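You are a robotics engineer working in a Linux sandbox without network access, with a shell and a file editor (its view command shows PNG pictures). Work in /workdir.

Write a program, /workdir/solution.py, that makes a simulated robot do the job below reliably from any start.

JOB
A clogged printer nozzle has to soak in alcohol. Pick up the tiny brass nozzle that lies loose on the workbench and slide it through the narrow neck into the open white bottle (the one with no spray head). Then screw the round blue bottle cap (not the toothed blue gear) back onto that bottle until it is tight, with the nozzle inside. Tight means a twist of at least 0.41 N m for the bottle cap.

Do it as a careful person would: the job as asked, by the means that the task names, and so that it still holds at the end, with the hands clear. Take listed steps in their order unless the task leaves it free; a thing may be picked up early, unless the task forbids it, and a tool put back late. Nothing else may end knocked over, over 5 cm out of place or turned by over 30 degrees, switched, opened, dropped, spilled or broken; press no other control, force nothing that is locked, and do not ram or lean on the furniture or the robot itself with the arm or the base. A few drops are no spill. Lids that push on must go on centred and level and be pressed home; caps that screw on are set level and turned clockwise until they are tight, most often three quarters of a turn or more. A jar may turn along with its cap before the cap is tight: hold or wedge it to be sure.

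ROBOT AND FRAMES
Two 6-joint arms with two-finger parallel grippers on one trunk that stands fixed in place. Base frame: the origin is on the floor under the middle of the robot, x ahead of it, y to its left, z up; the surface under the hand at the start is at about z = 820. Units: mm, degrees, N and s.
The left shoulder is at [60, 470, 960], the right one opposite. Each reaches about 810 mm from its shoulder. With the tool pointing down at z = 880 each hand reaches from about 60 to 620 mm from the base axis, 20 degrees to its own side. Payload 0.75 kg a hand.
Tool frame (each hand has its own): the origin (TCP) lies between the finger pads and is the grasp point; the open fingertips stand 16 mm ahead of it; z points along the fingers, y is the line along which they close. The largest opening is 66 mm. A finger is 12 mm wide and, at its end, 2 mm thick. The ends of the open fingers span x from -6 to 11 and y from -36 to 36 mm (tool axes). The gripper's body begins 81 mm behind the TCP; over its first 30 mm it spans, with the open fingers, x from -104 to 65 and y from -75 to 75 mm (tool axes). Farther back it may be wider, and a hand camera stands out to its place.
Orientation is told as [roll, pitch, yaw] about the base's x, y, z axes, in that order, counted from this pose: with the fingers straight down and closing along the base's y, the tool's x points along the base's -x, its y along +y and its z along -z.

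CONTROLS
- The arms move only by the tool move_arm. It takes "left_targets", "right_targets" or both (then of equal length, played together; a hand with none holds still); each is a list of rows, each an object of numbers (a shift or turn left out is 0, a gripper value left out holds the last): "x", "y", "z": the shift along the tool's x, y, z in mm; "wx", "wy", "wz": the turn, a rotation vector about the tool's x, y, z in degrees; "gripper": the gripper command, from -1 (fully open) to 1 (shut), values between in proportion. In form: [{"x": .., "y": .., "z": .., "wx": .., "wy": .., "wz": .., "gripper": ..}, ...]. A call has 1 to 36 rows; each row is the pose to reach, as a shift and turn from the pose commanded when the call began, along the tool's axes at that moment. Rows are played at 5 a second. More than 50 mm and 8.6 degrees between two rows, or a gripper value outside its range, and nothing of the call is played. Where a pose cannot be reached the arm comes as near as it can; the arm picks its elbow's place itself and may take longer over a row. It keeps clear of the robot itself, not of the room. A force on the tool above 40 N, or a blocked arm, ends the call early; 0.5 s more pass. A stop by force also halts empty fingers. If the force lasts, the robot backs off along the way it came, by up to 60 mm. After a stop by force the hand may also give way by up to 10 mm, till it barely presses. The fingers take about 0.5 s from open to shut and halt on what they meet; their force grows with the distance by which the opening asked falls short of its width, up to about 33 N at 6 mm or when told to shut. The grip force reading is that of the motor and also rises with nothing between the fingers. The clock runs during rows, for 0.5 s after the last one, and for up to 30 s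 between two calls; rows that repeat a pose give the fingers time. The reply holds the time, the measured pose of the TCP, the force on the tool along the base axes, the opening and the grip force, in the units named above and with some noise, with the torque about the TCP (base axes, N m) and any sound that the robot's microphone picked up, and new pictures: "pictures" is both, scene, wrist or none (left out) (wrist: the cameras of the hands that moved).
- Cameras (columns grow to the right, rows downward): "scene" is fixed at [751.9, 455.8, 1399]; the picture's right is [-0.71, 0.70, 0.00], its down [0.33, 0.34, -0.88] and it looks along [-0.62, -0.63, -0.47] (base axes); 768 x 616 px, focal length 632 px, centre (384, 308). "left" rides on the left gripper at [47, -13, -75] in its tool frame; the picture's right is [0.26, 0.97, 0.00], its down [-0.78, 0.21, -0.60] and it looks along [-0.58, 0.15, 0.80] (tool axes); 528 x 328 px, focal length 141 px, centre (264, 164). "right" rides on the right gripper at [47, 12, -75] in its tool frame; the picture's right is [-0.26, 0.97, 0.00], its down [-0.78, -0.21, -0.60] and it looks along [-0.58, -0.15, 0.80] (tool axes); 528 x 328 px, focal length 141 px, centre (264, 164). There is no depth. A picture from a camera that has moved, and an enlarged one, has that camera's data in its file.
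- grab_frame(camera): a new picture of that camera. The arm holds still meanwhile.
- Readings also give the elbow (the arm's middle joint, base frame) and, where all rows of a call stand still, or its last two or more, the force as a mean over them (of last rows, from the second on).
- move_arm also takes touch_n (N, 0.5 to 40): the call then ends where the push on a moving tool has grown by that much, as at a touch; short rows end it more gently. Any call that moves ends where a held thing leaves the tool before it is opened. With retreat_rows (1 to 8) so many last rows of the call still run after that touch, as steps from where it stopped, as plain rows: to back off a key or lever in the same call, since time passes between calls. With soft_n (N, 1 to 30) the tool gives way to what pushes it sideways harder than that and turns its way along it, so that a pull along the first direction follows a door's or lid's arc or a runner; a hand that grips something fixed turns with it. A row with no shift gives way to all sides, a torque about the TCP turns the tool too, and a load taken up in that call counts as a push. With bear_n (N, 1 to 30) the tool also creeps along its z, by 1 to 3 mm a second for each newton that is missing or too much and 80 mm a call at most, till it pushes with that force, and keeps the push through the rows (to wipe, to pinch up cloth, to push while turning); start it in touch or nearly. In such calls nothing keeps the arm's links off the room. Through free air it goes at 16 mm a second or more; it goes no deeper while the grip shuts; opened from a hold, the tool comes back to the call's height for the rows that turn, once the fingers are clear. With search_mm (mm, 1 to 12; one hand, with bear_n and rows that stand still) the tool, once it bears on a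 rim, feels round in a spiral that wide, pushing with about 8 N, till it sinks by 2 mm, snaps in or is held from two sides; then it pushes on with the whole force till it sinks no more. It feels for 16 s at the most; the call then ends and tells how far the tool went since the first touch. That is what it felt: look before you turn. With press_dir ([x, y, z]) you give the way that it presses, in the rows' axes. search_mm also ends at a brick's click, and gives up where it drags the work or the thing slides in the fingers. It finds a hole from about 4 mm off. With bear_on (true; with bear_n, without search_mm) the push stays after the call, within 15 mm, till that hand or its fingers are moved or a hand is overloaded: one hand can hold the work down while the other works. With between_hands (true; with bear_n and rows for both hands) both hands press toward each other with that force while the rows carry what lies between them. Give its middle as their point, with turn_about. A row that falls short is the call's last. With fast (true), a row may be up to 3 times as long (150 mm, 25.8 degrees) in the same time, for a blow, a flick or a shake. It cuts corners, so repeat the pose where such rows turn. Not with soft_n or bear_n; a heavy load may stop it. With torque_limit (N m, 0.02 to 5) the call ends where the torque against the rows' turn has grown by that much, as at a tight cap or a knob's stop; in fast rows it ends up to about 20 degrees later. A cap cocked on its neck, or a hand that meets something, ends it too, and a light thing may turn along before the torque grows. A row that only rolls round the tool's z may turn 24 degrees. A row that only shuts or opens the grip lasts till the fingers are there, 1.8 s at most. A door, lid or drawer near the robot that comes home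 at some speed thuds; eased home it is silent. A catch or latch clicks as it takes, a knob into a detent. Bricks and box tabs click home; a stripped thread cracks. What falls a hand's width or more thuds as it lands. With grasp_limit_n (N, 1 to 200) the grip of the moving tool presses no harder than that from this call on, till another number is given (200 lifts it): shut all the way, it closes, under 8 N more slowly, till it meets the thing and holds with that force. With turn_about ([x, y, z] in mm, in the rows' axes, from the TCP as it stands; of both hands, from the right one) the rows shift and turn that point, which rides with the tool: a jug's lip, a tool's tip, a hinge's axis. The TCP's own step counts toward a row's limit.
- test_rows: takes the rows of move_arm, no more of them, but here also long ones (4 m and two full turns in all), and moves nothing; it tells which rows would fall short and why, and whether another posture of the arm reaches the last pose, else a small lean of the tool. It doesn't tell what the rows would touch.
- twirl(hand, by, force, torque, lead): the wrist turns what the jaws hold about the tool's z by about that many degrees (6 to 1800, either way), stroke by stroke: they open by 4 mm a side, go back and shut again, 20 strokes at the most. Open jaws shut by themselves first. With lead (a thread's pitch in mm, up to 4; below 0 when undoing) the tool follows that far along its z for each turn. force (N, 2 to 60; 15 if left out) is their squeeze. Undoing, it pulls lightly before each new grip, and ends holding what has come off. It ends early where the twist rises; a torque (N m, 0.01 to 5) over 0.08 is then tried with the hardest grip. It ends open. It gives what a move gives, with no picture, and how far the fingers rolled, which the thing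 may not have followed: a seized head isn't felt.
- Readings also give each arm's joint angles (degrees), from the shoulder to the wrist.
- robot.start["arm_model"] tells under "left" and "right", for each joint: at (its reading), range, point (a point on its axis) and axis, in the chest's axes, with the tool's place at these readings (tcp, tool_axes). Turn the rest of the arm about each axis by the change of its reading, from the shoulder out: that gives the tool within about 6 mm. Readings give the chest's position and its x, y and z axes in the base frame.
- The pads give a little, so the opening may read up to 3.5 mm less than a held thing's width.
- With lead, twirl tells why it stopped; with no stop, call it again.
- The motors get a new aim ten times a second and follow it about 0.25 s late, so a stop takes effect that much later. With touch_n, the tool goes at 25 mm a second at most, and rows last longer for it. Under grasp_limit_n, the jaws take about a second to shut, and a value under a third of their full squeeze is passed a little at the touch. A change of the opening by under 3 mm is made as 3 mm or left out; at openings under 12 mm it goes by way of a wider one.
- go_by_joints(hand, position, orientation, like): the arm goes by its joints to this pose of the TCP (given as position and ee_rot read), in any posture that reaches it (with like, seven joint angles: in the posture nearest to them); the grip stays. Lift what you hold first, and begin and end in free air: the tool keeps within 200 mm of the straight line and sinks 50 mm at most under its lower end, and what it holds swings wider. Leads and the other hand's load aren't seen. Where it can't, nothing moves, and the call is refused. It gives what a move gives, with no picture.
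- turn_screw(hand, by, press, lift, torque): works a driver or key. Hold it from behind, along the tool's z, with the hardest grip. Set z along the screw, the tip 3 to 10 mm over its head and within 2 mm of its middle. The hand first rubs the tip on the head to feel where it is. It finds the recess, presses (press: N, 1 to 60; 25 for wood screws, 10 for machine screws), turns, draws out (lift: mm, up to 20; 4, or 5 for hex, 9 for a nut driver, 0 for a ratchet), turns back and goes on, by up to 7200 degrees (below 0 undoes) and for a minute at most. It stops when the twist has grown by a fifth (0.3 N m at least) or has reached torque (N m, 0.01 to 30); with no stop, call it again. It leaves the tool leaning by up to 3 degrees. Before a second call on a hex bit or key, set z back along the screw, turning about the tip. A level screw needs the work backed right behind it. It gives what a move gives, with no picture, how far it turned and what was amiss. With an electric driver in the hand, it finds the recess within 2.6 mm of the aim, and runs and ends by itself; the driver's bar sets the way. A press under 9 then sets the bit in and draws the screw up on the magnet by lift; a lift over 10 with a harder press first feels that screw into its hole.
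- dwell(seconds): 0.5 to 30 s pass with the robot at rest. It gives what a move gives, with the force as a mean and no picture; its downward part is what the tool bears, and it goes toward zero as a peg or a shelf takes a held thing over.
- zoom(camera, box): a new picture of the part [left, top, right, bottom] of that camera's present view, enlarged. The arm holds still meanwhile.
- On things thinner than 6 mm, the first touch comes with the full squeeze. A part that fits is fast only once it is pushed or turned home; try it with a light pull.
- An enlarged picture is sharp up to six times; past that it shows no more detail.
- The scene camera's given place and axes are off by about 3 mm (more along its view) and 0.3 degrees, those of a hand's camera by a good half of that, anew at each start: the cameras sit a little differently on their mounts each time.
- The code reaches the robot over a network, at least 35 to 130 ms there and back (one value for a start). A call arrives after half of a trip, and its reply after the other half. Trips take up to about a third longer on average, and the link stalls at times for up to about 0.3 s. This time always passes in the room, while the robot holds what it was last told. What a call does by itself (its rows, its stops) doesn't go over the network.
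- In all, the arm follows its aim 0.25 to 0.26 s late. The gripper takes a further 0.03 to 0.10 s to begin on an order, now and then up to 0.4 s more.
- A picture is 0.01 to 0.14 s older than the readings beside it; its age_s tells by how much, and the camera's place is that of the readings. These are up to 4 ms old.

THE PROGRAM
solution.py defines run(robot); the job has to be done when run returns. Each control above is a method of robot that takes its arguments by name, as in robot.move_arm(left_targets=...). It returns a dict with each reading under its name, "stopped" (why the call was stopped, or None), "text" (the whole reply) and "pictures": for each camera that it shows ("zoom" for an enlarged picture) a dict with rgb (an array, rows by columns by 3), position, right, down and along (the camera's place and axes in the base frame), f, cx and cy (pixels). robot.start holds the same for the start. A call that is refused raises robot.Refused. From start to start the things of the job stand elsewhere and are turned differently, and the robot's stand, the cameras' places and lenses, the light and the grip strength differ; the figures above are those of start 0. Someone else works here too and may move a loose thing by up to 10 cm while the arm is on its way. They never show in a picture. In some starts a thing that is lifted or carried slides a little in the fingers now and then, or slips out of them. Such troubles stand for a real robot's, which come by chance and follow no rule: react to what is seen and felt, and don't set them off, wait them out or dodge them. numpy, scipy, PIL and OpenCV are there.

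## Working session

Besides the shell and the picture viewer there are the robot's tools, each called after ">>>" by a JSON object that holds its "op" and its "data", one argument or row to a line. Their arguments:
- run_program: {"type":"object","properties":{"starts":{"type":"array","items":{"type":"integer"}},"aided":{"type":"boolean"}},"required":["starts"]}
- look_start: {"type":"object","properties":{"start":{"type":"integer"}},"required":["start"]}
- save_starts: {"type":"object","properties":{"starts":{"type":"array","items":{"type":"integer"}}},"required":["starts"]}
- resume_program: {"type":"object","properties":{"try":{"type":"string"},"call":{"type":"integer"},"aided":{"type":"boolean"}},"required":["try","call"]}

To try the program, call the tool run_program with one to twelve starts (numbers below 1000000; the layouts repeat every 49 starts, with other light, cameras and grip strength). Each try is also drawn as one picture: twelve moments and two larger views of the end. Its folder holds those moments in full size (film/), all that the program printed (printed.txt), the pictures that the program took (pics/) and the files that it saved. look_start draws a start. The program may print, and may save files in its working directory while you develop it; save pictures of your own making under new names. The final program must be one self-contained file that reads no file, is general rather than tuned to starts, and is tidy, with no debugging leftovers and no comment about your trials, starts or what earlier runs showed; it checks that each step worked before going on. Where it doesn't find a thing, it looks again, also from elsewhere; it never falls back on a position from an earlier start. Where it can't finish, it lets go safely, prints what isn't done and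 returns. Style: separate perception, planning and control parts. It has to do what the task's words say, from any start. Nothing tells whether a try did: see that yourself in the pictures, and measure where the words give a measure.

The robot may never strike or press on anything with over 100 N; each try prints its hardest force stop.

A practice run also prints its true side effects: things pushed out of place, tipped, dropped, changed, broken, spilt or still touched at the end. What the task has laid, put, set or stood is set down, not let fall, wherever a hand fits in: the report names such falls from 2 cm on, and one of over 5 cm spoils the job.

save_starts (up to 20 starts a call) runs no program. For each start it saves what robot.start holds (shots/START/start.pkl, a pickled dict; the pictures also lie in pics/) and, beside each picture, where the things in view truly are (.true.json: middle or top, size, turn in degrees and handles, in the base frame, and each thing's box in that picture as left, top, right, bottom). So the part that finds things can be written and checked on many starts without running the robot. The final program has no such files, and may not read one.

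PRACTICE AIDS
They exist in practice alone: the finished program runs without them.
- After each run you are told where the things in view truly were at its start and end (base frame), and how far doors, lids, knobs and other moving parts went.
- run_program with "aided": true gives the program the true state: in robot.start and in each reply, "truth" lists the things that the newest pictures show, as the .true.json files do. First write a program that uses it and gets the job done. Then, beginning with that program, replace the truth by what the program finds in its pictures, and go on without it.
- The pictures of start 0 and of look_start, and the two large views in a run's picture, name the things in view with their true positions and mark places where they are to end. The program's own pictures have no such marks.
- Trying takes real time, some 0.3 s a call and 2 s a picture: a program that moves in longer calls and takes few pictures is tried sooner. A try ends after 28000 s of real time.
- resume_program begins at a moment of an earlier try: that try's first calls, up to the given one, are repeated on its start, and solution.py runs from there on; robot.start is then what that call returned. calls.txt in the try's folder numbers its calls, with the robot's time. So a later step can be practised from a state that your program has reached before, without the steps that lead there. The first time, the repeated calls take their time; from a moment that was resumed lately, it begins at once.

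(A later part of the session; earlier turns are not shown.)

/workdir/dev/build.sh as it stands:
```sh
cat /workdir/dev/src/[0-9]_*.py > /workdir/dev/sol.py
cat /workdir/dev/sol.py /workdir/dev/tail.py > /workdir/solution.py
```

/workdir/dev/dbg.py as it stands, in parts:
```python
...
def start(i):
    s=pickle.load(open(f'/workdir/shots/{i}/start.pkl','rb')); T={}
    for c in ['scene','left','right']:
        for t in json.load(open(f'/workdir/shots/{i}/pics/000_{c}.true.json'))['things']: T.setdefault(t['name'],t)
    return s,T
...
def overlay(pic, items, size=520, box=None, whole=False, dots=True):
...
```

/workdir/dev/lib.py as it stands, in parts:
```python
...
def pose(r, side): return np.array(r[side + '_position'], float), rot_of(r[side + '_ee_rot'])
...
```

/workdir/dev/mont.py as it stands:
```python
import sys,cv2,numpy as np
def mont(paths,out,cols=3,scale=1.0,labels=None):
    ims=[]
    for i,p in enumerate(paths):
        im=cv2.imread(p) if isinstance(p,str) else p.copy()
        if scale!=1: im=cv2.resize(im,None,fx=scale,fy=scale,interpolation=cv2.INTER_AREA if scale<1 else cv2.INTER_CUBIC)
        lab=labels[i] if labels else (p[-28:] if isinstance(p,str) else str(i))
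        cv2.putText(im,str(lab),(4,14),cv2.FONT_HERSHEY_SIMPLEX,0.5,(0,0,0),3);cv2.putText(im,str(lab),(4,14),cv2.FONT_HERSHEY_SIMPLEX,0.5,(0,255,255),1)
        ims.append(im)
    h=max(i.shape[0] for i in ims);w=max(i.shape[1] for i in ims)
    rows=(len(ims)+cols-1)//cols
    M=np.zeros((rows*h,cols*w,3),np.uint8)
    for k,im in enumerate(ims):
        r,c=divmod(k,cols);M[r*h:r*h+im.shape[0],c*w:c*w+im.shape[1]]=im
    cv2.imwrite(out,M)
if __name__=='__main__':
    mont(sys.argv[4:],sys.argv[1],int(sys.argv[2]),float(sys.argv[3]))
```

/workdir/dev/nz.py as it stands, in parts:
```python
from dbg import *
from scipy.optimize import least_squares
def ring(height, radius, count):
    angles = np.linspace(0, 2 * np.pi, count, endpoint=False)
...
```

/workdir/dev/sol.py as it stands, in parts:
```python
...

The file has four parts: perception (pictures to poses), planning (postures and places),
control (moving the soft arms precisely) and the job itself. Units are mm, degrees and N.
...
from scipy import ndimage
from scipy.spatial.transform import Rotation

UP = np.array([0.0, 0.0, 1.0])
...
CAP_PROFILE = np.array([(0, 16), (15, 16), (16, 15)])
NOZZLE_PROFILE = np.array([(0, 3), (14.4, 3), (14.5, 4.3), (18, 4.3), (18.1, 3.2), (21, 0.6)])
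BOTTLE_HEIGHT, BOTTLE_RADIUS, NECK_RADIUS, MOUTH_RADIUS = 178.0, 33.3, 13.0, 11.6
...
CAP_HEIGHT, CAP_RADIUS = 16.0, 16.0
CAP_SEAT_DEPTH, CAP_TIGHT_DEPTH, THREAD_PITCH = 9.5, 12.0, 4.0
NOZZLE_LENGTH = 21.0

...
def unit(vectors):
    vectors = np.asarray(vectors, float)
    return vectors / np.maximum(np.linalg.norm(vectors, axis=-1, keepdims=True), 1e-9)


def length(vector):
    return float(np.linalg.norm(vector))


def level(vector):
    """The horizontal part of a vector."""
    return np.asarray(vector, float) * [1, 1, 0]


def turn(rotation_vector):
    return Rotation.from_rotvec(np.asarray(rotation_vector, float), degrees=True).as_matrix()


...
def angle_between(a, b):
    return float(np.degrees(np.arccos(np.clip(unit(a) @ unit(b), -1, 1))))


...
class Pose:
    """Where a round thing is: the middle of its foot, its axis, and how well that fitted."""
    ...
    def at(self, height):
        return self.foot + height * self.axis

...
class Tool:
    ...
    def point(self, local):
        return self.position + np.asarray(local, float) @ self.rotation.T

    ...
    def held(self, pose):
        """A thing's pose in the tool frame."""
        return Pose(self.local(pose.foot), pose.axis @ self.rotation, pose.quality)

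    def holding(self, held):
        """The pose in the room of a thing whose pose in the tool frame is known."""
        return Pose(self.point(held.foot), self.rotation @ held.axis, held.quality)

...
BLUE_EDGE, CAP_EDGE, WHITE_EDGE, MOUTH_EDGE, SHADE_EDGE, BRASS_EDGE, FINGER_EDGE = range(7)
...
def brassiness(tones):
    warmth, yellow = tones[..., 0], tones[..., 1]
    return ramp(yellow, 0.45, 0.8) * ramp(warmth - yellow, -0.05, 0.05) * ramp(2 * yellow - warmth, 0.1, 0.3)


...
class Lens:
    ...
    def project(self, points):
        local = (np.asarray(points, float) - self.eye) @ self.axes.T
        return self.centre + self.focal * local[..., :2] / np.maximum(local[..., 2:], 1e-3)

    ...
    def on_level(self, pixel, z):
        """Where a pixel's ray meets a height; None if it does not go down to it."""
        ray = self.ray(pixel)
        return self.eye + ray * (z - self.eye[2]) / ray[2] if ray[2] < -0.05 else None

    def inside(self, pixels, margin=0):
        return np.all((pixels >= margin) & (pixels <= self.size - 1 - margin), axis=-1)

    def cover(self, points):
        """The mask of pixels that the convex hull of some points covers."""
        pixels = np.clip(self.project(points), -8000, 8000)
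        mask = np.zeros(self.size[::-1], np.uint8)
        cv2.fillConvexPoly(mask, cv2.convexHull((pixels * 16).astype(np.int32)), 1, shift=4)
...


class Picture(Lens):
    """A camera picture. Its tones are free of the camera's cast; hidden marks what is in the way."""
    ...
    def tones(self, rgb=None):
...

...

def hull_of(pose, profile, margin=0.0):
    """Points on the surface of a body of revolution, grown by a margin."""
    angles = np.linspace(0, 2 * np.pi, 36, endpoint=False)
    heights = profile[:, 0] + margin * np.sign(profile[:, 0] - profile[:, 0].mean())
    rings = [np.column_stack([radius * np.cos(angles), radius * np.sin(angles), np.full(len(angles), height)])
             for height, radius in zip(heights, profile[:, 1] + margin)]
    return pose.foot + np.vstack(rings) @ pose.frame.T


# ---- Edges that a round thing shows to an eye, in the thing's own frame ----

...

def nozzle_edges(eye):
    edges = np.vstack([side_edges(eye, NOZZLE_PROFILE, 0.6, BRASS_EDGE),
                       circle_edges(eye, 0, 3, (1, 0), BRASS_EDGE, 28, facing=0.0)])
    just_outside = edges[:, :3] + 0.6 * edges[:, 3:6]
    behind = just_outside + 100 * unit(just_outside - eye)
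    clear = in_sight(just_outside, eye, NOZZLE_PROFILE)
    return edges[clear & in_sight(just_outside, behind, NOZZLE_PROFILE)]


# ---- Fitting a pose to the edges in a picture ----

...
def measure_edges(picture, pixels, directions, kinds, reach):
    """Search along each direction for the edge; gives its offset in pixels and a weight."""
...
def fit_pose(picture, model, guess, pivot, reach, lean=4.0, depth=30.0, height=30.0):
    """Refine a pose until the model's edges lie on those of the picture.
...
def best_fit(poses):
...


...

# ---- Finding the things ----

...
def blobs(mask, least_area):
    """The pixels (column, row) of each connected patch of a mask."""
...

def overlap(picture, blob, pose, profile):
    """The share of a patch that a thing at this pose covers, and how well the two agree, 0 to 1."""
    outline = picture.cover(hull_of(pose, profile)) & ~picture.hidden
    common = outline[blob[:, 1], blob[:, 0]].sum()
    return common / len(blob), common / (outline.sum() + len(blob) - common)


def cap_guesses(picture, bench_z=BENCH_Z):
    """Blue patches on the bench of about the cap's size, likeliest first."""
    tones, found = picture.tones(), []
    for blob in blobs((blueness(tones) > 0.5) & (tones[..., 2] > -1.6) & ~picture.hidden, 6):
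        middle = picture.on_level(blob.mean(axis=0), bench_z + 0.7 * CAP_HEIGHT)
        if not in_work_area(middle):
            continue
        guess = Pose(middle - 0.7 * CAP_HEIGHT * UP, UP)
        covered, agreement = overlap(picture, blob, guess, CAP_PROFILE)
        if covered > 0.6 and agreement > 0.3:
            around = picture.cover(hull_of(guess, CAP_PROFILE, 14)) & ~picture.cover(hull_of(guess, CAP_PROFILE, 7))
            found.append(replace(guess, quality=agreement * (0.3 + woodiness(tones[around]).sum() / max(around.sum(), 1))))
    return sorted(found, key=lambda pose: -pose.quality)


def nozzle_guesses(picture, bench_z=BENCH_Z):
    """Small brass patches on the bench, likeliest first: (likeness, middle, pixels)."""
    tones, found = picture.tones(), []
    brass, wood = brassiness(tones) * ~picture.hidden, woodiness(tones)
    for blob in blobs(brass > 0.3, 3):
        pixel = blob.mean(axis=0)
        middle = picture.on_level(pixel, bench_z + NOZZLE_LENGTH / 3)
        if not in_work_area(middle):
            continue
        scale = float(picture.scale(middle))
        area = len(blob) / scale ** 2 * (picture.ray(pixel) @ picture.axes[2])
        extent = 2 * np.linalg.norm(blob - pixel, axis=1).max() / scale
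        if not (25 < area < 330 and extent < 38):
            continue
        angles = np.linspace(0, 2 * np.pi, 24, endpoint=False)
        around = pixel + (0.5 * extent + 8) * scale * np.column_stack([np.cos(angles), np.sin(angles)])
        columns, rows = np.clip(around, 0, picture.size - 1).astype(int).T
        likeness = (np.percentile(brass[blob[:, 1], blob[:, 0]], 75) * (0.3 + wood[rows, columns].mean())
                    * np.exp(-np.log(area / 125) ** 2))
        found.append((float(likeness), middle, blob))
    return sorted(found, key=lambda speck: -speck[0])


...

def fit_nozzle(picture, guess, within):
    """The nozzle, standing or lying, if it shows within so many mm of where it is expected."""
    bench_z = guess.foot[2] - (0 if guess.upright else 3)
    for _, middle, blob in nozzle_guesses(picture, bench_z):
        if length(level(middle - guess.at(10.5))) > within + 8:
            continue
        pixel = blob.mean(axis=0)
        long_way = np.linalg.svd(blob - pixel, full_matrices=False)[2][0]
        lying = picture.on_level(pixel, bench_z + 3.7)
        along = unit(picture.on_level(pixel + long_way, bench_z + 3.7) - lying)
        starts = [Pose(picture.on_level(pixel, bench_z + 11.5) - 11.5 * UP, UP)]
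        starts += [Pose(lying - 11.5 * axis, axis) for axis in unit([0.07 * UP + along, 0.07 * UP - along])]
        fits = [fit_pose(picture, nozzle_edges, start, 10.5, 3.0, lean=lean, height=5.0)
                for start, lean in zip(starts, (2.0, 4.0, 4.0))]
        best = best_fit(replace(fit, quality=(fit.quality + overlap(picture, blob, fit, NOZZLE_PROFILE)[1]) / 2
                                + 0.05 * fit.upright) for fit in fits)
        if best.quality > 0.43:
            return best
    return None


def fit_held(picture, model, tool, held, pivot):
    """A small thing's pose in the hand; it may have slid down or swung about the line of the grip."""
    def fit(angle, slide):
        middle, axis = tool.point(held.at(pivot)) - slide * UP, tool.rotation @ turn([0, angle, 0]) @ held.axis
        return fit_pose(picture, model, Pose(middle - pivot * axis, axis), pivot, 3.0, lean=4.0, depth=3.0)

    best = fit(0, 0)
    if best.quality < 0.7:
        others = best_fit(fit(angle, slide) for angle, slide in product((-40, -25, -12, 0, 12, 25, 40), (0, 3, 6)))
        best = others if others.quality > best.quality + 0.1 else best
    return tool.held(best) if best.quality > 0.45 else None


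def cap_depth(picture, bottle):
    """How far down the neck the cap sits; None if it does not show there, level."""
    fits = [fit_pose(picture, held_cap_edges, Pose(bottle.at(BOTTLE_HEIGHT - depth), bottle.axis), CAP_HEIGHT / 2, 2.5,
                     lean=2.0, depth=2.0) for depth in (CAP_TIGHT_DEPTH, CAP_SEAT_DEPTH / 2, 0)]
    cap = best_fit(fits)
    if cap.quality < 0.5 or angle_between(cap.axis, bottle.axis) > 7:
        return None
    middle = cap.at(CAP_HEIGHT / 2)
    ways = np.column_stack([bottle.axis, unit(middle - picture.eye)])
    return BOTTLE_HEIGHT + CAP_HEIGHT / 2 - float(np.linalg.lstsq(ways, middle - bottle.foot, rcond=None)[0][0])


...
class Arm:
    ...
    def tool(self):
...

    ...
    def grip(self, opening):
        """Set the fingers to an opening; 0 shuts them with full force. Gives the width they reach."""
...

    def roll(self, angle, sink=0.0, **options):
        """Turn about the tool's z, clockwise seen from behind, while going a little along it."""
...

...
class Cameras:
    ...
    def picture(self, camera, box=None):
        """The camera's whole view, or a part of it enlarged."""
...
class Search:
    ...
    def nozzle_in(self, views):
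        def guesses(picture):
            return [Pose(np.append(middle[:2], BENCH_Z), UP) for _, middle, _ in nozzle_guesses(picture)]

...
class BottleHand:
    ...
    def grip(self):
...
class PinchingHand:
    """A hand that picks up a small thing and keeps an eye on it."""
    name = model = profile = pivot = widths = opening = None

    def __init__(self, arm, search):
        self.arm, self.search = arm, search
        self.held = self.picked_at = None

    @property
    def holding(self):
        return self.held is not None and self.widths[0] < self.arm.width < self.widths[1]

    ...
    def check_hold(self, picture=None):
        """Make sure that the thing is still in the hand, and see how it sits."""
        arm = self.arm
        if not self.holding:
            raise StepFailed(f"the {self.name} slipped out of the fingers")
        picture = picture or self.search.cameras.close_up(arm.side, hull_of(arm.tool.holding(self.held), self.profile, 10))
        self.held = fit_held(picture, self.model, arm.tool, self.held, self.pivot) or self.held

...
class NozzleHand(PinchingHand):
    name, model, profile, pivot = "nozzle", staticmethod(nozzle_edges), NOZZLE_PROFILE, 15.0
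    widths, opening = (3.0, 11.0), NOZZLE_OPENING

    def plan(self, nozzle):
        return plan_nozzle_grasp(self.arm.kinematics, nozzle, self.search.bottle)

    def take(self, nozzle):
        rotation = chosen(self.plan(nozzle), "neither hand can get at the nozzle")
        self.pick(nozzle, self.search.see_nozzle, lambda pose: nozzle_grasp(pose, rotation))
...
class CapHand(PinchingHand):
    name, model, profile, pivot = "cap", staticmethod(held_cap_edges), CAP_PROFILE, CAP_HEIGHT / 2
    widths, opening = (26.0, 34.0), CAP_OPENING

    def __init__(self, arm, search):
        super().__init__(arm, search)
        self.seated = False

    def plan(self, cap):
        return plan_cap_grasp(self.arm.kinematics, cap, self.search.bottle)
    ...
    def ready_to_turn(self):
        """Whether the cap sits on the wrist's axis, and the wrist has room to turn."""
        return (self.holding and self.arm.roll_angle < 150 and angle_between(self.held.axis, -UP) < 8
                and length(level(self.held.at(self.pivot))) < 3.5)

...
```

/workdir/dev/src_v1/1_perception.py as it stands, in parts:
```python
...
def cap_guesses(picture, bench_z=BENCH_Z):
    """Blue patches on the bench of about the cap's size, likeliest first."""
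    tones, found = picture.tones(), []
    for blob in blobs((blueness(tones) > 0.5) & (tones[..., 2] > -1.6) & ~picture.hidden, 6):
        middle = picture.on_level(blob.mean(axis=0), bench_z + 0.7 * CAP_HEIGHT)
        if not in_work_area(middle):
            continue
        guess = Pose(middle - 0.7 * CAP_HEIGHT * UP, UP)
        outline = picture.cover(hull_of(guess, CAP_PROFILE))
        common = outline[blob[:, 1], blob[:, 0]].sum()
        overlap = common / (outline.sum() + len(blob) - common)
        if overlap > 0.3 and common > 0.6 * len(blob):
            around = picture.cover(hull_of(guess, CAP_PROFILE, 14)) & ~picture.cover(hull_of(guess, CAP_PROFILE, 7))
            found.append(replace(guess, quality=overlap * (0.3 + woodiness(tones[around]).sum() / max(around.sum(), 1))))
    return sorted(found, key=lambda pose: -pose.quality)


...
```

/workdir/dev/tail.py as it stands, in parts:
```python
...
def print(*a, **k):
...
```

```bash
cd /workdir/dev; python - <<'EOF'
import re
def sub(p, old, new, cnt=1):
    s=open(p).read(); assert old in s, (p, old[:60]); open(p,'w').write(s.replace(old,new,cnt))
def cut(p, a, b, new=''):
    s=open(p).read(); i=s.index(a); j=s.index(b,i); open(p,'w').write(s[:i]+new+s[j:])
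H,P,L,C,J=['src/%s.py'%n for n in ('0_head','1_perception','2_planning','3_control','4_job')]
sub(H,"from scipy.spatial","from scipy.optimize import least_squares\nfrom scipy.spatial")
sub(H,"NOZZLE_PROFILE = np.array([(0, 3), (14.4, 3), (14.5, 4.3), (18, 4.3), (18.1, 3.2), (21, 0.6)])","NOZZLE_PROFILE = np.array([(0, 3), (14.5, 3), (14.5, 4.6), (18, 4.6), (18, 3.2), (21, 0.6)])")
cut(P,"def hull_of(","# ---- Edges that",'''def rings(profile, count):
    """Evenly spaced points around each (height, radius) of a profile."""
    angles = np.linspace(0, 2 * np.pi, count, endpoint=False)
    return np.vstack([np.column_stack([radius * np.cos(angles), radius * np.sin(angles), np.full(count, height)])
                      for height, radius in profile])


def hull_of(pose, profile, margin=0.0):
    """Points on the surface of a body of revolution, grown by a margin."""
    heights = profile[:, 0] + margin * np.sign(profile[:, 0] - profile[:, 0].mean())
    return pose.foot + rings(zip(heights, profile[:, 1] + margin), 36) @ pose.frame.T


''')
cut(P,"def nozzle_edges(","# ---- Fitting a pose")
sub(P,"# ---- Finding the things ----",'''# ---- Fitting the nozzle to the outline of a brass patch ----

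NOZZLE_PARTS = [rings(NOZZLE_PROFILE[first:first + 2], count) for first, count in ((0, 20), (2, 6), (4, 12))]


def outline_of(picture, blob):
    """Points along the border of a brass patch, each set on the sharpest edge near by."""
    mask = np.zeros(picture.hidden.shape, bool)
    mask[blob[:, 1], blob[:, 0]] = True
    smooth = cv2.GaussianBlur(ndimage.binary_fill_holes(mask).astype(np.float32), (0, 0), max(np.sqrt(len(blob)) / 75, 0.6))
    borders = cv2.findContours((smooth > 0.5 * smooth.max()).astype(np.uint8), cv2.RETR_EXTERNAL, cv2.CHAIN_APPROX_NONE)[0]
    border = max(borders, key=len)[:, 0]
    border = border[::len(border) // 100 + 1]
    outward = -unit(np.stack(np.gradient(smooth)[::-1], -1)[border[:, 1], border[:, 0]])
    found, weights = measure_edges(picture, border + 0.5 * outward, outward, np.full(len(border), BRASS_EDGE), 2.5)
    return border + outward * (0.5 + found * (weights > 0.3))[:, None]


def outside_by(pixels, corners):
    """How far each pixel lies outside the convex hull of some corners; below 0 inside."""
    hull = corners[cv2.convexHull(corners.astype(np.float32), returnPoints=False).ravel()]
    normals = unit((np.roll(hull, -1, axis=0) - hull)[:, ::-1] * [1, -1])
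    return (pixels @ normals.T - np.sum(hull * normals, axis=1)).max(axis=1)


def fit_outline(picture, outline, guess, lean, depth):
    """The nozzle's pose for an outline. Lean (degrees) and depth tell how far the guess may be off."""
    middle = guess.at(NOZZLE_MIDDLE)
    sight, tolerance = unit(middle - picture.eye), max(0.8, 0.15 * float(picture.scale(middle)))

    def placed(unknowns):
        frame = guess.frame @ turn([*unknowns[3:5], 0]) @ turn([0, 0, unknowns[5]])
        return middle + unknowns[:3] - NOZZLE_MIDDLE * frame[:, 2], frame

    def misses(unknowns):
        foot, frame = placed(unknowns)
        return np.min([outside_by(outline, picture.project(foot + part @ frame.T)) for part in NOZZLE_PARTS], axis=0) / tolerance

    def residuals(unknowns):
        miss = misses(unknowns)
        robust = miss / (1 + miss ** 2) ** 0.25 * np.sqrt(30 / len(miss))
        return np.r_[robust, unknowns[3:5] / lean, unknowns[:3] @ sight / depth, unknowns[5] / 300]

    best = min((least_squares(residuals, [0, 0, 0, 0, 0, spin], x_scale=[1, 1, 1, 5, 5, 15], max_nfev=25, ftol=1e-3)
                for spin in (0, 30)), key=lambda result: result.cost)
    foot, frame = placed(best.x)
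    return Pose(foot, frame[:, 2], float(np.exp(-best.cost / 40)))


# ---- Finding the things ----''')
sub(H,"NOZZLE_LENGTH = 21.0","NOZZLE_MIDDLE = 11.0")
sub(P,"bench_z + NOZZLE_LENGTH / 3)","bench_z + 7)")
cut(P,"def overlap(","def cap_guesses(")
sub(P,'''        covered, agreement = overlap(picture, blob, guess, CAP_PROFILE)
        if covered > 0.6 and agreement > 0.3:
''','''        outline = picture.cover(hull_of(guess, CAP_PROFILE))
        common = outline[blob[:, 1], blob[:, 0]].sum()
        agreement = common / (outline.sum() + len(blob) - common)
        if agreement > 0.3 and common > 0.6 * len(blob):
''')
cut(P,"def fit_nozzle(","def cap_depth(",'''def fit_nozzle(picture, guess, within):
    """The nozzle, standing or lying, if it shows within so many mm of where it is expected."""
    bench_z = guess.foot[2] - (0 if guess.upright else 3)
    for _, middle, blob in nozzle_guesses(picture, bench_z):
        if length(level(middle - guess.at(NOZZLE_MIDDLE))) > within + 8 or not picture.inside(blob, 1).all():
            continue
        pixel, outline = blob.mean(axis=0), outline_of(picture, blob)
        long_way = np.linalg.svd(blob - pixel, full_matrices=False)[2][0]
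        lying = picture.on_level(pixel, bench_z + 3.7)
        along = unit(picture.on_level(pixel + long_way, bench_z + 3.7) - lying)
        starts = [Pose(picture.on_level(pixel, bench_z + NOZZLE_MIDDLE) - NOZZLE_MIDDLE * UP, UP)]
        starts += [Pose(lying - NOZZLE_MIDDLE * axis, axis) for axis in unit([0.07 * UP + along, 0.07 * UP - along])]
        fits = [fit_outline(picture, outline, start, 3.0 if start.upright else 5.0, 5.0) for start in starts]
        best = max(fits, key=lambda pose: pose.quality + 0.1 * (pose.axis @ guess.axis > 0.8))
        if best.quality > 0.25:
            return best
    return None


def fit_held_nozzle(picture, tool, held):
    """The nozzle's pose in the hand; it may have slid or swung about the line of the grip."""
    guess = tool.holding(held)
    scale = float(picture.scale(guess.foot))
    brass = (brassiness(picture.tones()) > 0.2) & picture.cover(hull_of(guess, NOZZLE_PROFILE, 8.0))
    brass = ndimage.binary_closing(ndimage.binary_opening(brass, iterations=2), iterations=int(0.5 * scale) + 1)
    there = picture.cover(hull_of(guess, NOZZLE_PROFILE))
    blob = max(blobs(brass, 50 * scale ** 2), key=lambda blob: there[blob[:, 1], blob[:, 0]].sum(), default=None)
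    if blob is None:
        return None
    fit = fit_outline(picture, outline_of(picture, blob), guess, 6.0, 1.0)
    return tool.held(fit) if fit.quality > 0.25 else None


def fit_held_cap(picture, tool, held):
    """The cap's pose in the hand; it may have slid down or swung about the line of the grip."""
    def fit(angle, slide):
        middle, axis = tool.point(held.at(CAP_HEIGHT / 2)) - slide * UP, tool.rotation @ turn([0, angle, 0]) @ held.axis
        guess = Pose(middle - CAP_HEIGHT / 2 * axis, axis)
        return fit_pose(picture, held_cap_edges, guess, CAP_HEIGHT / 2, 3.0, lean=4.0, depth=3.0)

    best = fit(0, 0)
    if best.quality < 0.7:
        others = best_fit(fit(angle, slide) for angle, slide in product((-40, -25, -12, 0, 12, 25, 40), (0, 3, 6)))
        best = others if others.quality > best.quality + 0.1 else best
    return tool.held(best) if best.quality > 0.45 else None


''')
sub(J,"name = model = profile = pivot = widths = opening = None","name = profile = fit = widths = opening = None")
sub(J,"fit_held(picture, self.model, arm.tool, self.held, self.pivot) or","self.fit(picture, arm.tool, self.held) or")
sub(J,'name, model, profile, pivot = "nozzle", staticmethod(nozzle_edges), NOZZLE_PROFILE, 15.0','name, profile, fit = "nozzle", NOZZLE_PROFILE, staticmethod(fit_held_nozzle)')
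sub(J,'name, model, profile, pivot = "cap", staticmethod(held_cap_edges), CAP_PROFILE, CAP_HEIGHT / 2','name, profile, fit = "cap", CAP_PROFILE, staticmethod(fit_held_cap)')
sub(J,"self.held.at(self.pivot)","self.held.at(CAP_HEIGHT / 2)")
EOF
sh build.sh; cat > t.py <<'EOF'
import sol; sol.nozzle_edges=None
from dbg import *
for n in ('20_6','20_9','21_15','21_3','21_12','21_17','21_11','20_15'):
    F=fits(n); last=None; seen=0
    for i,(nm,p,a,k,r) in enumerate(F):
        if nm=='fit_nozzle' and seen<12:
            f=fit_nozzle(p,*a); seen+=r is not None
            if f or r: print(n,i,'d%d'%length(p.eye-a[0].foot),f and (f.at(16).round(1),(f.axis*57.3).round(1),round(f.quality,2)),'' if f else r)
            last=f or last; first=True
        if nm=='fit_held' and a[0] is None:
            if first: h=a[1].held(last); h=Pose(a[2].foot,a[2].axis); first=False
            f=fit_held_nozzle(p,a[1],h); print(n,i,'   held',f and (f.at(16).round(1),f.foot.round(1),(f.axis*57.3).round(1),round(f.quality,2)),'was',h.at(16).round(1)); h=f or h
EOF
python t.py | sed 's/array//g'
```

```text
20_6 1 d1241 (([384.9, 168.6, 835.8]), ([ 2.5,  2.8, 57.2]), 0.54) 
20_6 3 d299 (([390.8, 162. , 824.9]), ([ 45.4, -32.3,  13.4]), 0.47) 
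20_6 5 d160 (([385.6, 165.4, 833.9]), ([ 1.8,  0.5, 57.3]), 0.83) 
20_6 6 d128 (([386.6, 164.9, 833.2]), ([ 2.9, -0.4, 57.2]), 0.65) 
20_6 7 d115 (([386.8, 165.2, 833.7]), ([ 2.7,  0.6, 57.2]), 0.7) 
20_6 8 d109 (([387.6, 164.6, 833. ]), ([ 3.1,  0.7, 57.2]), 0.67) 
20_6 9 d109 (([387.5, 164.9, 833.3]), ([ 3.4,  0.5, 57.2]), 0.64) 
20_6 10 d109 (([387.3, 164.8, 833.1]), ([ 2.5,  0.6, 57.2]), 0.67) 
20_6 11    held (([ 3.1,  0.1, 10.6]), ([ 8.1,  0.1, 25.9]), ([-17.9,   0.1, -54.4]), 0.57) was [1.7 0.  9.3]
20_6 13    held (([ 2.6,  0.4, 11.8]), ([ 7.6,  0.1, 27. ]), ([-17.7,   1.3, -54.5]), 0.57) was [ 3.1  0.1 10.6]
20_6 18    held (([ 1.7,  0.7, 13.4]), ([ 6.5,  0.5, 28.7]), ([-17.4,   0.6, -54.6]), 0.54) was [ 2.6  0.4 11.8]
20_9 1 d780 (([371.2, 215.1, 834.7]), ([ 2. ,  1.7, 57.2]), 0.46) 
20_9 3 d295 (([369.8, 225. , 828. ]), ([-6. ,  1.3, 57. ]), 0.63) 
20_9 5 d155 (([372.9, 219. , 832. ]), ([ 1.5, -1.2, 57.3]), 0.9) 
20_9 6 d125 (([371.9, 218.4, 833.9]), ([ 0.6, -1. , 57.3]), 0.88) 
20_9 7 d112 (([371.4, 217.7, 834.5]), ([ 0.3, -0.8, 57.3]), 0.89) 
20_9 8 d105 (([372.2, 216.8, 833.9]), ([ 0.8, -1.2, 57.3]), 0.8) 
20_9 9    held (([ 1.6,  0.1, 10. ]), ([ 7.3,  0.5, 24.9]), ([-20.4,  -1.4, -53.5]), 0.82) was [ 1.6 -0.   9.5]
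20_9 11    held (([ 1.5,  0. , 11.1]), ([ 6.9,  0.6, 26.1]), ([-19.4,  -2.2, -53.9]), 0.55) was [ 1.6  0.1 10. ]
20_9 16    held (([ 0.8,  0.3, 12.3]), ([ 6.5,  0.7, 27.2]), ([-20.4,  -1.3, -53.5]), 0.54) was [ 1.5  0.  11.1]
21_15 1 d1257 (([286. , 246.4, 835.6]), ([-1.9,  2.5, 57.2]), 0.5) 
21_15 3 d307 (([292.6, 270.7, 830.2]), ([-6.2,  0.7, 57. ]), 0.48) 
21_15 5 d161 (([290.4, 260.3, 831.3]), ([ 0.1, -1.9, 57.3]), 0.69) 
21_15 6 d130 (([287.7, 258. , 832. ]), ([ 0.5, -2.7, 57.2]), 0.69) 
21_15 7 d114 (([287.1, 257.1, 833.4]), ([ 0.1, -2.6, 57.2]), 0.81) 
21_15 8 d109 (([287.3, 256.4, 833.2]), ([ 0.5, -2.6, 57.2]), 0.81) 
21_15 9 d110 (([287.3, 256.8, 833. ]), ([ 0.2, -2.6, 57.2]), 0.81) 
21_15 10 d109 (([287. , 256.7, 833.2]), ([ 0.1, -2.5, 57.2]), 0.78) 
21_15 11 d109 (([287.1, 256.7, 833.2]), ([ 0.1, -2.6, 57.2]), 0.82) 
21_15 12 d109 (([287.3, 256.5, 833.2]), ([ 0.3, -2.8, 57.2]), 0.81) 
21_15 13    held (([ 4.7,  0.8, 10.2]), ([ 8.5,  1.5, 25.7]), ([-13.6,  -2.6, -55.6]), 0.68) was [ 3.2 -0.  11.1]
21_15 15    held (([5.1, 0.7, 9.6]), ([ 8.6,  1.3, 25.2]), ([-12.5,  -2.2, -55.9]), 0.65) was [ 4.7  0.8 10.2]
21_15 20    held (([5.1, 0.7, 9.5]), ([ 8.6,  0.9, 25.1]), ([-12.7,  -0.7, -55.9]), 0.46) was [5.1 0.7 9.6]
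21_3 1 d789 (([357.1,  59. , 835.5]), ([ 0.7,  0.2, 57.3]), 0.8) 
21_3 18 d789 (([357.2,  59.3, 835.7]), ([ 0.9,  0.6, 57.3]), 0.79) 
21_3 20 d289 (([351.1,  33.8, 825. ]), ([-5.5,  9.7, 56.2]), 0.48) 
21_3 22 d158 (([360.3,  51.1, 837.2]), ([ 2.4,  4.4, 57.1]), 0.81) 
21_3 23 d128 (([361.3,  54.7, 836.3]), ([ 3.6,  3.8, 57.1]), 0.81) 
21_3 24 d113 (([361.9,  56.9, 838.1]), ([ 2.4,  4.4, 57.1]), 0.86) 
21_3 26 d789 (([357.2,  59.1, 835.6]), ([ 1. ,  0.7, 57.3]), 0.78) 
21_3 28 d292 (([352.3,  35.3, 827.3]), ([-4.9,  8.9, 56.4]), 0.54) 
21_3 29 d158 (([360.6,  50.7, 836.4]), ([ 2.3,  4. , 57.1]), 0.81) 
21_3 30 d127 (([360.9,  55.2, 836.8]), ([ 2.7,  4.2, 57.1]), 0.83) 
21_3 31 d113 (([361.8,  57.2, 838.6]), ([ 2. ,  4.4, 57.1]), 0.89) 
21_3 32 d108 (([363. ,  57.6, 838.2]), ([ 2.7,  4.1, 57.1]), 0.77) 
21_3 34    held (([5.3, 0.6, 9.4]), ([10.4,  0.2, 24.6]), ([-18.4,   1.6, -54.2]), 0.8) was [1.4 0.  9.3]
21_3 36    held (([5.4, 0.5, 9.2]), ([10.5,  0.1, 24.4]), ([-18.3,   1.5, -54.3]), 0.68) was [5.3 0.6 9.4]
21_3 41    held (([5.4, 0.6, 9.3]), ([10.5,  0.2, 24.5]), ([-18.1,   1.7, -54.3]), 0.66) was [5.4 0.5 9.2]
21_12 1 d878 (([339. , 119. , 834.5]), ([-0.3, -2.3, 57.3]), 0.81) 
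21_12 3 d295 (([336.9, 130.7, 833.6]), ([ 0.5,  0. , 57.3]), 0.7) 
21_12 5 d149 (([340.9, 130.8, 835.5]), ([ 1.3, -0.2, 57.3]), 0.93) 
21_12 6 d122 (([341.1, 130.4, 836.4]), ([ 0.9, -0.6, 57.3]), 0.84) 
21_12 7 d108 (([342.4, 131.6, 836.1]), ([ 1.2,  0.3, 57.3]), 0.79) 
21_12 8 d105 (([342.2, 131.4, 836. ]), ([ 0.7, -0.3, 57.3]), 0.77) 
21_12 9    held (([ 2.1, -0.8,  7.7]), ([10.6, -0.5, 21.2]), ([-30.6,  -1.1, -48.5]), 0.74) was [2.3 0.  9.3]
21_12 11    held (([ 2.4, -0.7,  7.2]), ([10.6, -0.5, 20.9]), ([-29.4,  -0.7, -49.2]), 0.69) was [ 2.1 -0.8  7.7]
21_12 15    held (([ 2.5, -0.7,  7.4]), ([10.5, -0.5, 21.3]), ([-28.8,  -0.6, -49.6]), 0.7) was [ 2.4 -0.7  7.2]
21_17 1 d817 (([296. ,  43.1, 834. ]), ([ 1. ,  2.1, 57.3]), 0.75) 
21_17 3 d299 (([279.9,  55.2, 824.9]), ([-3. , -8.5, 56.6]), 0.5) 
21_17 5 d158 (([289.9,  47.8, 835.7]), ([ 3.6, -2.8, 57.1]), 0.82) 
21_17 6 d129 (([292. ,  46. , 838.6]), ([ 4.8, -1.3, 57.1]), 0.85) 
21_17 7 d114 (([294. ,  45.8, 838.1]), ([ 4.6, -1.2, 57.1]), 0.72) 
21_17 8 d109 (([294.5,  45.8, 838.8]), ([ 4.3, -1. , 57.1]), 0.71) 
21_17 9 d108 (([294.8,  45.5, 838.7]), ([ 4.7, -0.7, 57.1]), 0.71) 
21_17 10    held (([ 0.5, -1.4,  6.8]), ([ 8. , -1.1, 21. ]), ([-26.6,  -1.1, -50.8]), 0.56) was [1.7 0.  8.4]
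21_17 12    held (([ 1.9, -1.4,  6.7]), ([ 7.1, -0.8, 21.8]), ([-18.6,  -2.1, -54.2]), 0.31) was [ 0.5 -1.4  6.8]
21_17 17    held (([ 1.6, -1.5,  5.3]), ([ 7.1, -0.8, 20.3]), ([-19.8,  -2.4, -53.7]), 0.66) was [ 1.9 -1.4  6.7]
21_11 1 d775 None Pose(foot=([355.19, 112.77, 823.1 ]), axis=([-0.96, -0.27,  0.07]), quality=np.float64(0.5528981086028066))
21_11 16 d775 None Pose(foot=([355.19, 112.76, 823.1 ]), axis=([-0.96, -0.27,  0.07]), quality=np.float64(0.5595305735930736))
21_11 18 d300 (([361.4,  94. , 823.2]), ([-54.1, -18.4,  -4.4]), 0.55) 
21_11 20 d162 (([355.8,  96. , 833.7]), ([-1.2,  2.3, 57.2]), 0.83) 
21_11 22 d775 None Pose(foot=([355.35, 112.82, 823.09]), axis=([-0.96, -0.27,  0.07]), quality=np.float64(0.5777285596239552))
21_11 24 d303 (([360.4,  90.6, 823.5]), ([-46.8, -32.9,  -2.7]), 0.44) 
21_11 25 d161 (([355.3,  95.5, 834.9]), ([-1.5,  1.9, 57.2]), 0.84) 
21_11 27 d775 None Pose(foot=([355.18, 112.76, 823.07]), axis=([-0.96, -0.27,  0.07]), quality=np.float64(0.5594699505656882))
21_11 29 d304 (([360.3,  91.9, 822.8]), ([-51.1, -24.2,  -9.1]), 0.44) 
21_11 30 d160 (([355.5,  95.4, 834.4]), ([-0.8,  1.9, 57.3]), 0.82) 
21_11 32 d775 None Pose(foot=([355.16, 112.75, 823.12]), axis=([-0.96, -0.27,  0.07]), quality=np.float64(0.5434954728165984))
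21_11 34 d301 (([361.3,  92.4, 822.6]), ([-48.2, -29.4,  -9.8]), 0.52) 
20_15 1 d1257 (([286. , 246.4, 835.6]), ([-1.9,  2.5, 57.2]), 0.5) 
20_15 3 d307 (([291.7, 270.6, 827.7]), ([-6.1,  0.6, 57. ]), 0.52) 
20_15 5 d1257 (([286.1, 246.4, 835.8]), ([-0.7,  0.3, 57.3]), 0.53) 
20_15 7 d303 (([293.9, 270.5, 827. ]), ([-6.4, -1.7, 56.9]), 0.47) 
20_15 9 d1257 (([286. , 246.4, 835.7]), ([-0.7,  0.3, 57.3]), 0.53) 
20_15 11 d302 (([293.9, 270.3, 825.2]), ([-5.6, -0.2, 57. ]), 0.5) 
20_15 13 d1257 (([285.9, 246.5, 835.7]), ([-1.1,  0.3, 57.3]), 0.54) 
20_15 15 d302 (([293.9, 270.8, 826.3]), ([-5.8, -0.8, 57. ]), 0.55) 
20_15 17 d1257 (([285.9, 246.6, 835.7]), ([-1. , -0.4, 57.3]), 0.54) 
20_15 19 d305 (([293.3, 270.5, 827.8]), ([-5.8,  0.4, 57. ]), 0.45) 
20_15 21 d1257 (([286.2, 246.2, 835.9]), ([-0.6,  0.9, 57.3]), 0.53) 
20_15 23 d304 (([293.8, 270.8, 825.4]), ([-5.7,  0.5, 57. ]), 0.53) 
```

```bash
cd /workdir/dev; cat > t.py <<'EOF'
import sol; sol.nozzle_edges=None
from dbg import *
F=fits('21_11'); ims=[]
nm,p,a,k,r=F[1]
c=p.project(a[0].at(10))
ims.append(overlay(p,[],420,whole=True)); ims.append(overlay(p,[],420,box=(*c,90)))
q=Picture.__new__(Picture); q.__dict__.update(p.__dict__); q.rgb=np.repeat(brassiness(p.tones())[...,None]*255,3,2)
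ims.append(overlay(q,[],420,box=(*c,90)))
print(p.cast,[(round(l,2),m,len(b)) for l,m,b in nozzle_guesses(p)])
s,T=start(11); P=Picture(s['pictures']['scene']); ims.append(overlay(P,[],420,whole=True))
t=P.tones()
for ch in (0,1):
    q=Picture.__new__(Picture); q.__dict__.update(P.__dict__); q.rgb=np.repeat(np.clip(t[...,ch:ch+1]*300,0,255),3,2); ims.append(overlay(q,[],420,whole=True))
mont(ims,'m1.png',3)
EOF
python t.py
```

```text
[0.08 0.06 5.07] [(0.58, array([353.75, 112.3 , 827.  ]), 2703)]
```

View /workdir/dev/m1.png

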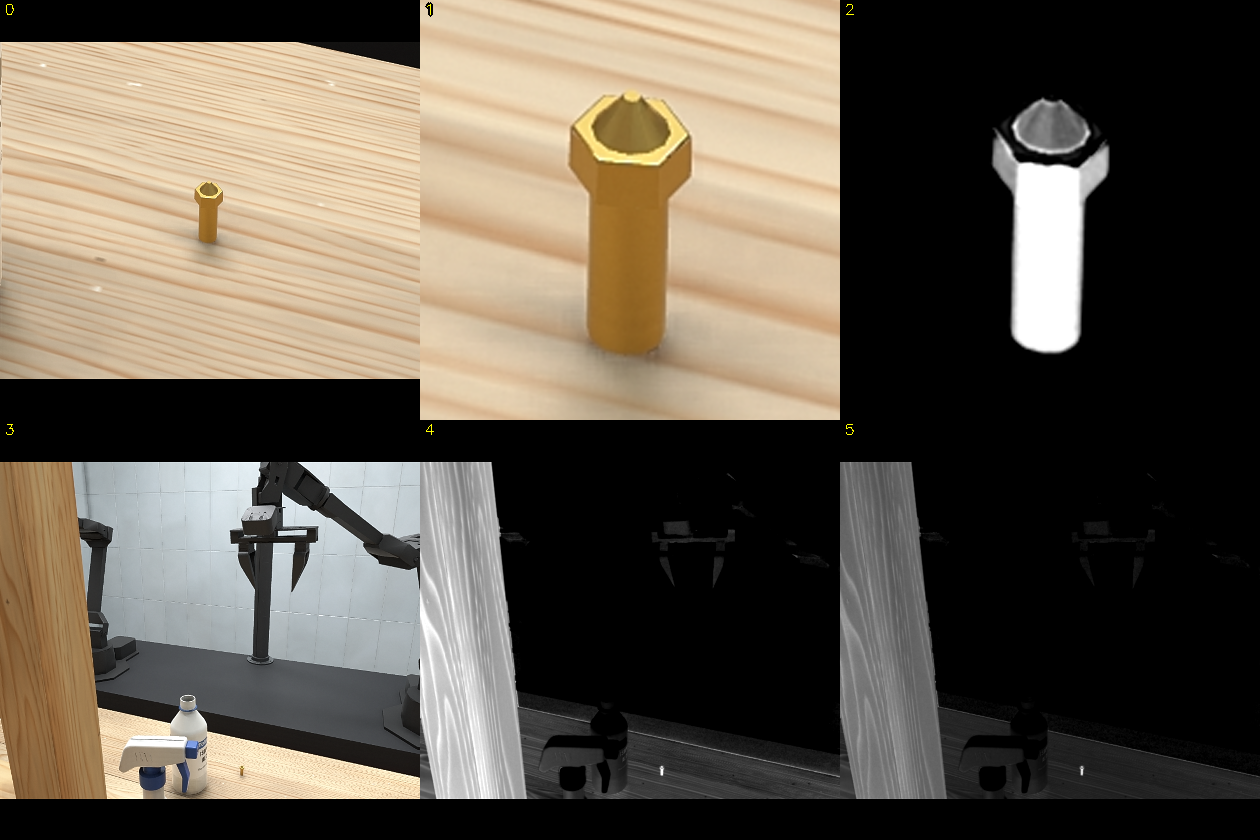

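```bash
cd /workdir/dev; cat > ed.py <<'EOF'
def sub(p, old, new, cnt=1):
    s=open(p).read(); assert old in s, (p, old[:60]); open(p,'w').write(s.replace(old,new,cnt))
def cut(p, a, b, new=''):
    s=open(p).read(); i=s.index(a); j=s.index(b,i) if b else len(s); open(p,'w').write(s[:i]+new+s[j:])
H,P,L,C,J=['/workdir/dev/src/%s.py'%n for n in ('0_head','1_perception','2_planning','3_control','4_job')]
EOF
python - <<'EOF'
from ed import *
cut(P,"def outline_of(","def outside_by(",'''def brass_outline(picture, middle):
    """Points along the border of the brass patch at a place, each set on the sharpest edge near by."""
    scale, pixel = float(picture.scale(middle)), picture.project(middle)
    distances = np.linalg.norm(np.moveaxis(np.indices(picture.size).T, -1, -1) - pixel, axis=-1) / scale
    brass = ((brassiness(picture.tones()) > 0.2) & (distances < 22)).astype(np.uint8)
    for operation, radius in ((cv2.MORPH_OPEN, 0.25), (cv2.MORPH_CLOSE, 0.8)):
        brass = cv2.morphologyEx(brass, operation, cv2.getStructuringElement(cv2.MORPH_ELLIPSE, [2 * int(radius * scale) + 1] * 2))
    blob = max(blobs(brass, 25 * scale ** 2), key=lambda blob: (distances[blob[:, 1], blob[:, 0]] < 7).sum(), default=None)
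    if blob is None or not picture.inside(blob, 1).all():
        return None
    patch = np.zeros(brass.shape, bool)
    patch[blob[:, 1], blob[:, 0]] = True
    smooth = cv2.GaussianBlur(ndimage.binary_fill_holes(patch).astype(np.float32), (0, 0), max(0.15 * scale, 0.6))
    border = max(cv2.findContours((smooth > 0.5).astype(np.uint8), cv2.RETR_EXTERNAL, cv2.CHAIN_APPROX_NONE)[0], key=len)
    border = border[::len(border) // 100 + 1, 0]
    outward = -unit(np.stack(np.gradient(smooth)[::-1], -1)[border[:, 1], border[:, 0]])
    found, weights = measure_edges(picture, border + 0.5 * outward, outward, np.full(len(border), BRASS_EDGE), 2.5)
    return border + outward * (0.5 + found * (weights > 0.3))[:, None]


'''.replace("np.moveaxis(np.indices(picture.size).T, -1, -1)","np.indices(picture.size).T"))
cut(P,"    def misses(unknowns):","    best = min((least_squares",'''    def residuals(unknowns):
        foot, frame = placed(unknowns)
        parts = [picture.project(foot + part @ frame.T) for part in NOZZLE_PARTS]
        off_border = np.min([outside_by(outline, part) for part in parts], axis=0)
        sticking_out = np.maximum(outside_by(np.vstack(parts)[::3], outline) - tolerance, 0)
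        misses = np.r_[off_border, sticking_out] / tolerance
        robust = misses / (1 + misses ** 2) ** 0.25 * np.sqrt(30 / len(outline))
        return np.r_[robust, unknowns[3:5] / lean, unknowns[:3] @ sight / depth, unknowns[5] / 300]

''')
cut(P,"    for _, middle, blob in nozzle_guesses(picture, bench_z):","        lying = picture",'''    for middle in nozzle_guesses(picture, bench_z):
        outline = brass_outline(picture, middle) if length(level(middle - guess.at(NOZZLE_MIDDLE))) < within + 8 else None
        if outline is None:
            continue
        pixel = outline.mean(axis=0)
        long_way = np.linalg.svd(outline - pixel, full_matrices=False)[2][0]
''')
cut(P,"    scale = float(picture.scale(guess.foot))\n    brass","def fit_held_cap",'''    outline = brass_outline(picture, guess.at(NOZZLE_MIDDLE))
    fit = None if outline is None else fit_outline(picture, outline, guess, 6.0, 1.0)
    return tool.held(fit) if fit and fit.quality > 0.25 else None


''')
sub(P,'"""Small brass patches on the bench, likeliest first: (likeness, middle, pixels)."""','"""The middles of small brass patches on the bench, likeliest first."""')
sub(P,"found.append((float(likeness), middle, blob))\n    return sorted(found, key=lambda speck: -speck[0])","found.append((float(likeness), middle))\n    return [middle for _, middle in sorted(found, key=lambda speck: -speck[0])]")
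sub(J,"for _, middle, _ in nozzle_guesses(picture)]","for middle in nozzle_guesses(picture)]")
EOF
sh build.sh; cat > t.py <<'EOF'
import sol; sol.nozzle_edges=None
from dbg import *
import time
for n in ('20_6','20_9','21_15','21_3','21_12','21_17','21_11','20_15'):
    F=fits(n); last=None; seen=0; out=[]
    for i,(nm,p,a,k,r) in enumerate(F):
        if nm=='fit_nozzle' and seen<12:
            t0=time.time(); f=fit_nozzle(p,Pose(a[0].foot*[1,1,0]+[0,0,820],UP) if not a[0].upright else a[0],a[1]); seen+=r is not None
            if f or r: out.append('%d d%d '%(i,length(p.eye-a[0].foot))+('z%.0f t%.0f q%.2f'%(f.at(16)[2],angle_between(f.axis,UP),f.quality) if f else 'NONE'))
            last=f or last; first=True
        if nm=='fit_held' and a[0] is None:
            if first: h=a[2]; first=False
            f=fit_held_nozzle(p,a[1],h); out.append('held '+('%s q%.2f'%(f.at(16).round(1),f.quality) if f else 'NONE')); h=f or h
    print(n,' | '.join(out),'%.2fs'%(time.time()-t0))
EOF
python t.py | sed 's/array//g'
```

```text
20_6 1 d1241 z835 t2 q0.57 | 3 d299 z827 t9 q0.46 | 5 d160 z835 t1 q0.91 | 6 d128 z834 t3 q0.73 | 7 d115 z834 t3 q0.78 | 8 d109 z834 t3 q0.75 | 9 d109 z834 t3 q0.74 | 10 d109 z834 t3 q0.77 | held [ 2.7  0.3 10.3] q0.78 | held [ 2.5  0.5 11.4] q0.64 | held [ 2.   0.7 12.3] q0.57 0.04s
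20_9 1 d780 z836 t2 q0.86 | 3 d295 z830 t2 q0.66 | 5 d155 z833 t2 q0.91 | 6 d125 z834 t1 q0.87 | 7 d112 z834 t1 q0.90 | 8 d105 z834 t1 q0.85 | held [1.6 0.1 9.9] q0.81 | held [ 1.4  0.1 10.5] q0.76 | held [ 1.   0.2 11.1] q0.65 0.38s
21_15 1 d1257 z835 t2 q0.58 | 3 d307 z828 t5 q0.62 | 5 d161 z833 t2 q0.73 | 6 d130 z832 t3 q0.72 | 7 d114 z833 t3 q0.84 | 8 d109 z834 t2 q0.81 | 9 d110 z833 t2 q0.85 | 10 d109 z833 t3 q0.82 | 11 d109 z833 t3 q0.84 | 12 d109 z833 t3 q0.83 | held [ 4.7  0.8 10.1] q0.68 | held [5.1 0.8 9.7] q0.70 | held [5.1 0.7 9.5] q0.46 0.02s
21_3 1 d789 z836 t1 q0.84 | 18 d789 z836 t1 q0.84 | 20 d289 z829 t7 q0.48 | 22 d158 z838 t5 q0.83 | 23 d128 z837 t5 q0.85 | 24 d113 z838 t5 q0.87 | 26 d789 z836 t1 q0.84 | 28 d292 z827 t7 q0.60 | 29 d158 z837 t5 q0.86 | 30 d127 z837 t5 q0.87 | 31 d113 z839 t5 q0.88 | 32 d108 z839 t5 q0.84 | held [5.3 0.6 9.4] q0.79 | held NONE | held [5.4 0.7 9.2] q0.69 0.56s
21_12 1 d878 z834 t3 q0.79 | 3 d295 z835 t1 q0.79 | 5 d149 z836 t1 q0.94 | 6 d122 z837 t1 q0.86 | 7 d108 z837 t1 q0.83 | 8 d105 z837 t1 q0.82 | held [ 2.1 -0.8  7.5] q0.72 | held [ 2.3 -0.7  7.2] q0.74 | held [ 2.5 -0.7  7.4] q0.72 0.03s
21_17 1 d817 z834 t2 q0.84 | 3 d299 z828 t9 q0.54 | 5 d158 z837 t4 q0.77 | 6 d129 z839 t5 q0.84 | 7 d114 z839 t4 q0.76 | 8 d109 z840 t4 q0.76 | 9 d108 z839 t5 q0.77 | held [ 0.8 -1.4  6.1] q0.55 | held [ 1.5 -1.3  5.5] q0.57 | held [ 2.1 -1.4  4.6] q0.65 0.01s
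21_11 1 d775 z834 t3 q0.68 | 16 d775 z834 t3 q0.65 | 18 d300 z829 t5 q0.53 | 20 d162 z835 t3 q0.85 | 22 d775 z834 t3 q0.65 | 24 d303 z828 t7 q0.50 | 25 d161 z835 t3 q0.89 | 27 d775 z834 t3 q0.65 | 29 d304 z825 t9 q0.49 | 30 d160 z836 t2 q0.87 | 32 d775 z834 t4 q0.67 | 34 d301 z829 t7 q0.53 0.17s
20_15 1 d1257 z835 t2 q0.58 | 3 d307 z830 t5 q0.73 | 5 d1257 z836 t2 q0.71 | 7 d303 z827 t6 q0.65 | 9 d1257 z836 t2 q0.71 | 11 d302 z826 t5 q0.59 | 13 d1257 z836 t2 q0.71 | 15 d302 z828 t5 q0.64 | 17 d1257 z836 t2 q0.71 | 19 d305 z829 t5 q0.61 | 21 d1257 z836 t2 q0.71 | 23 d304 z827 t5 q0.61 0.18s
```

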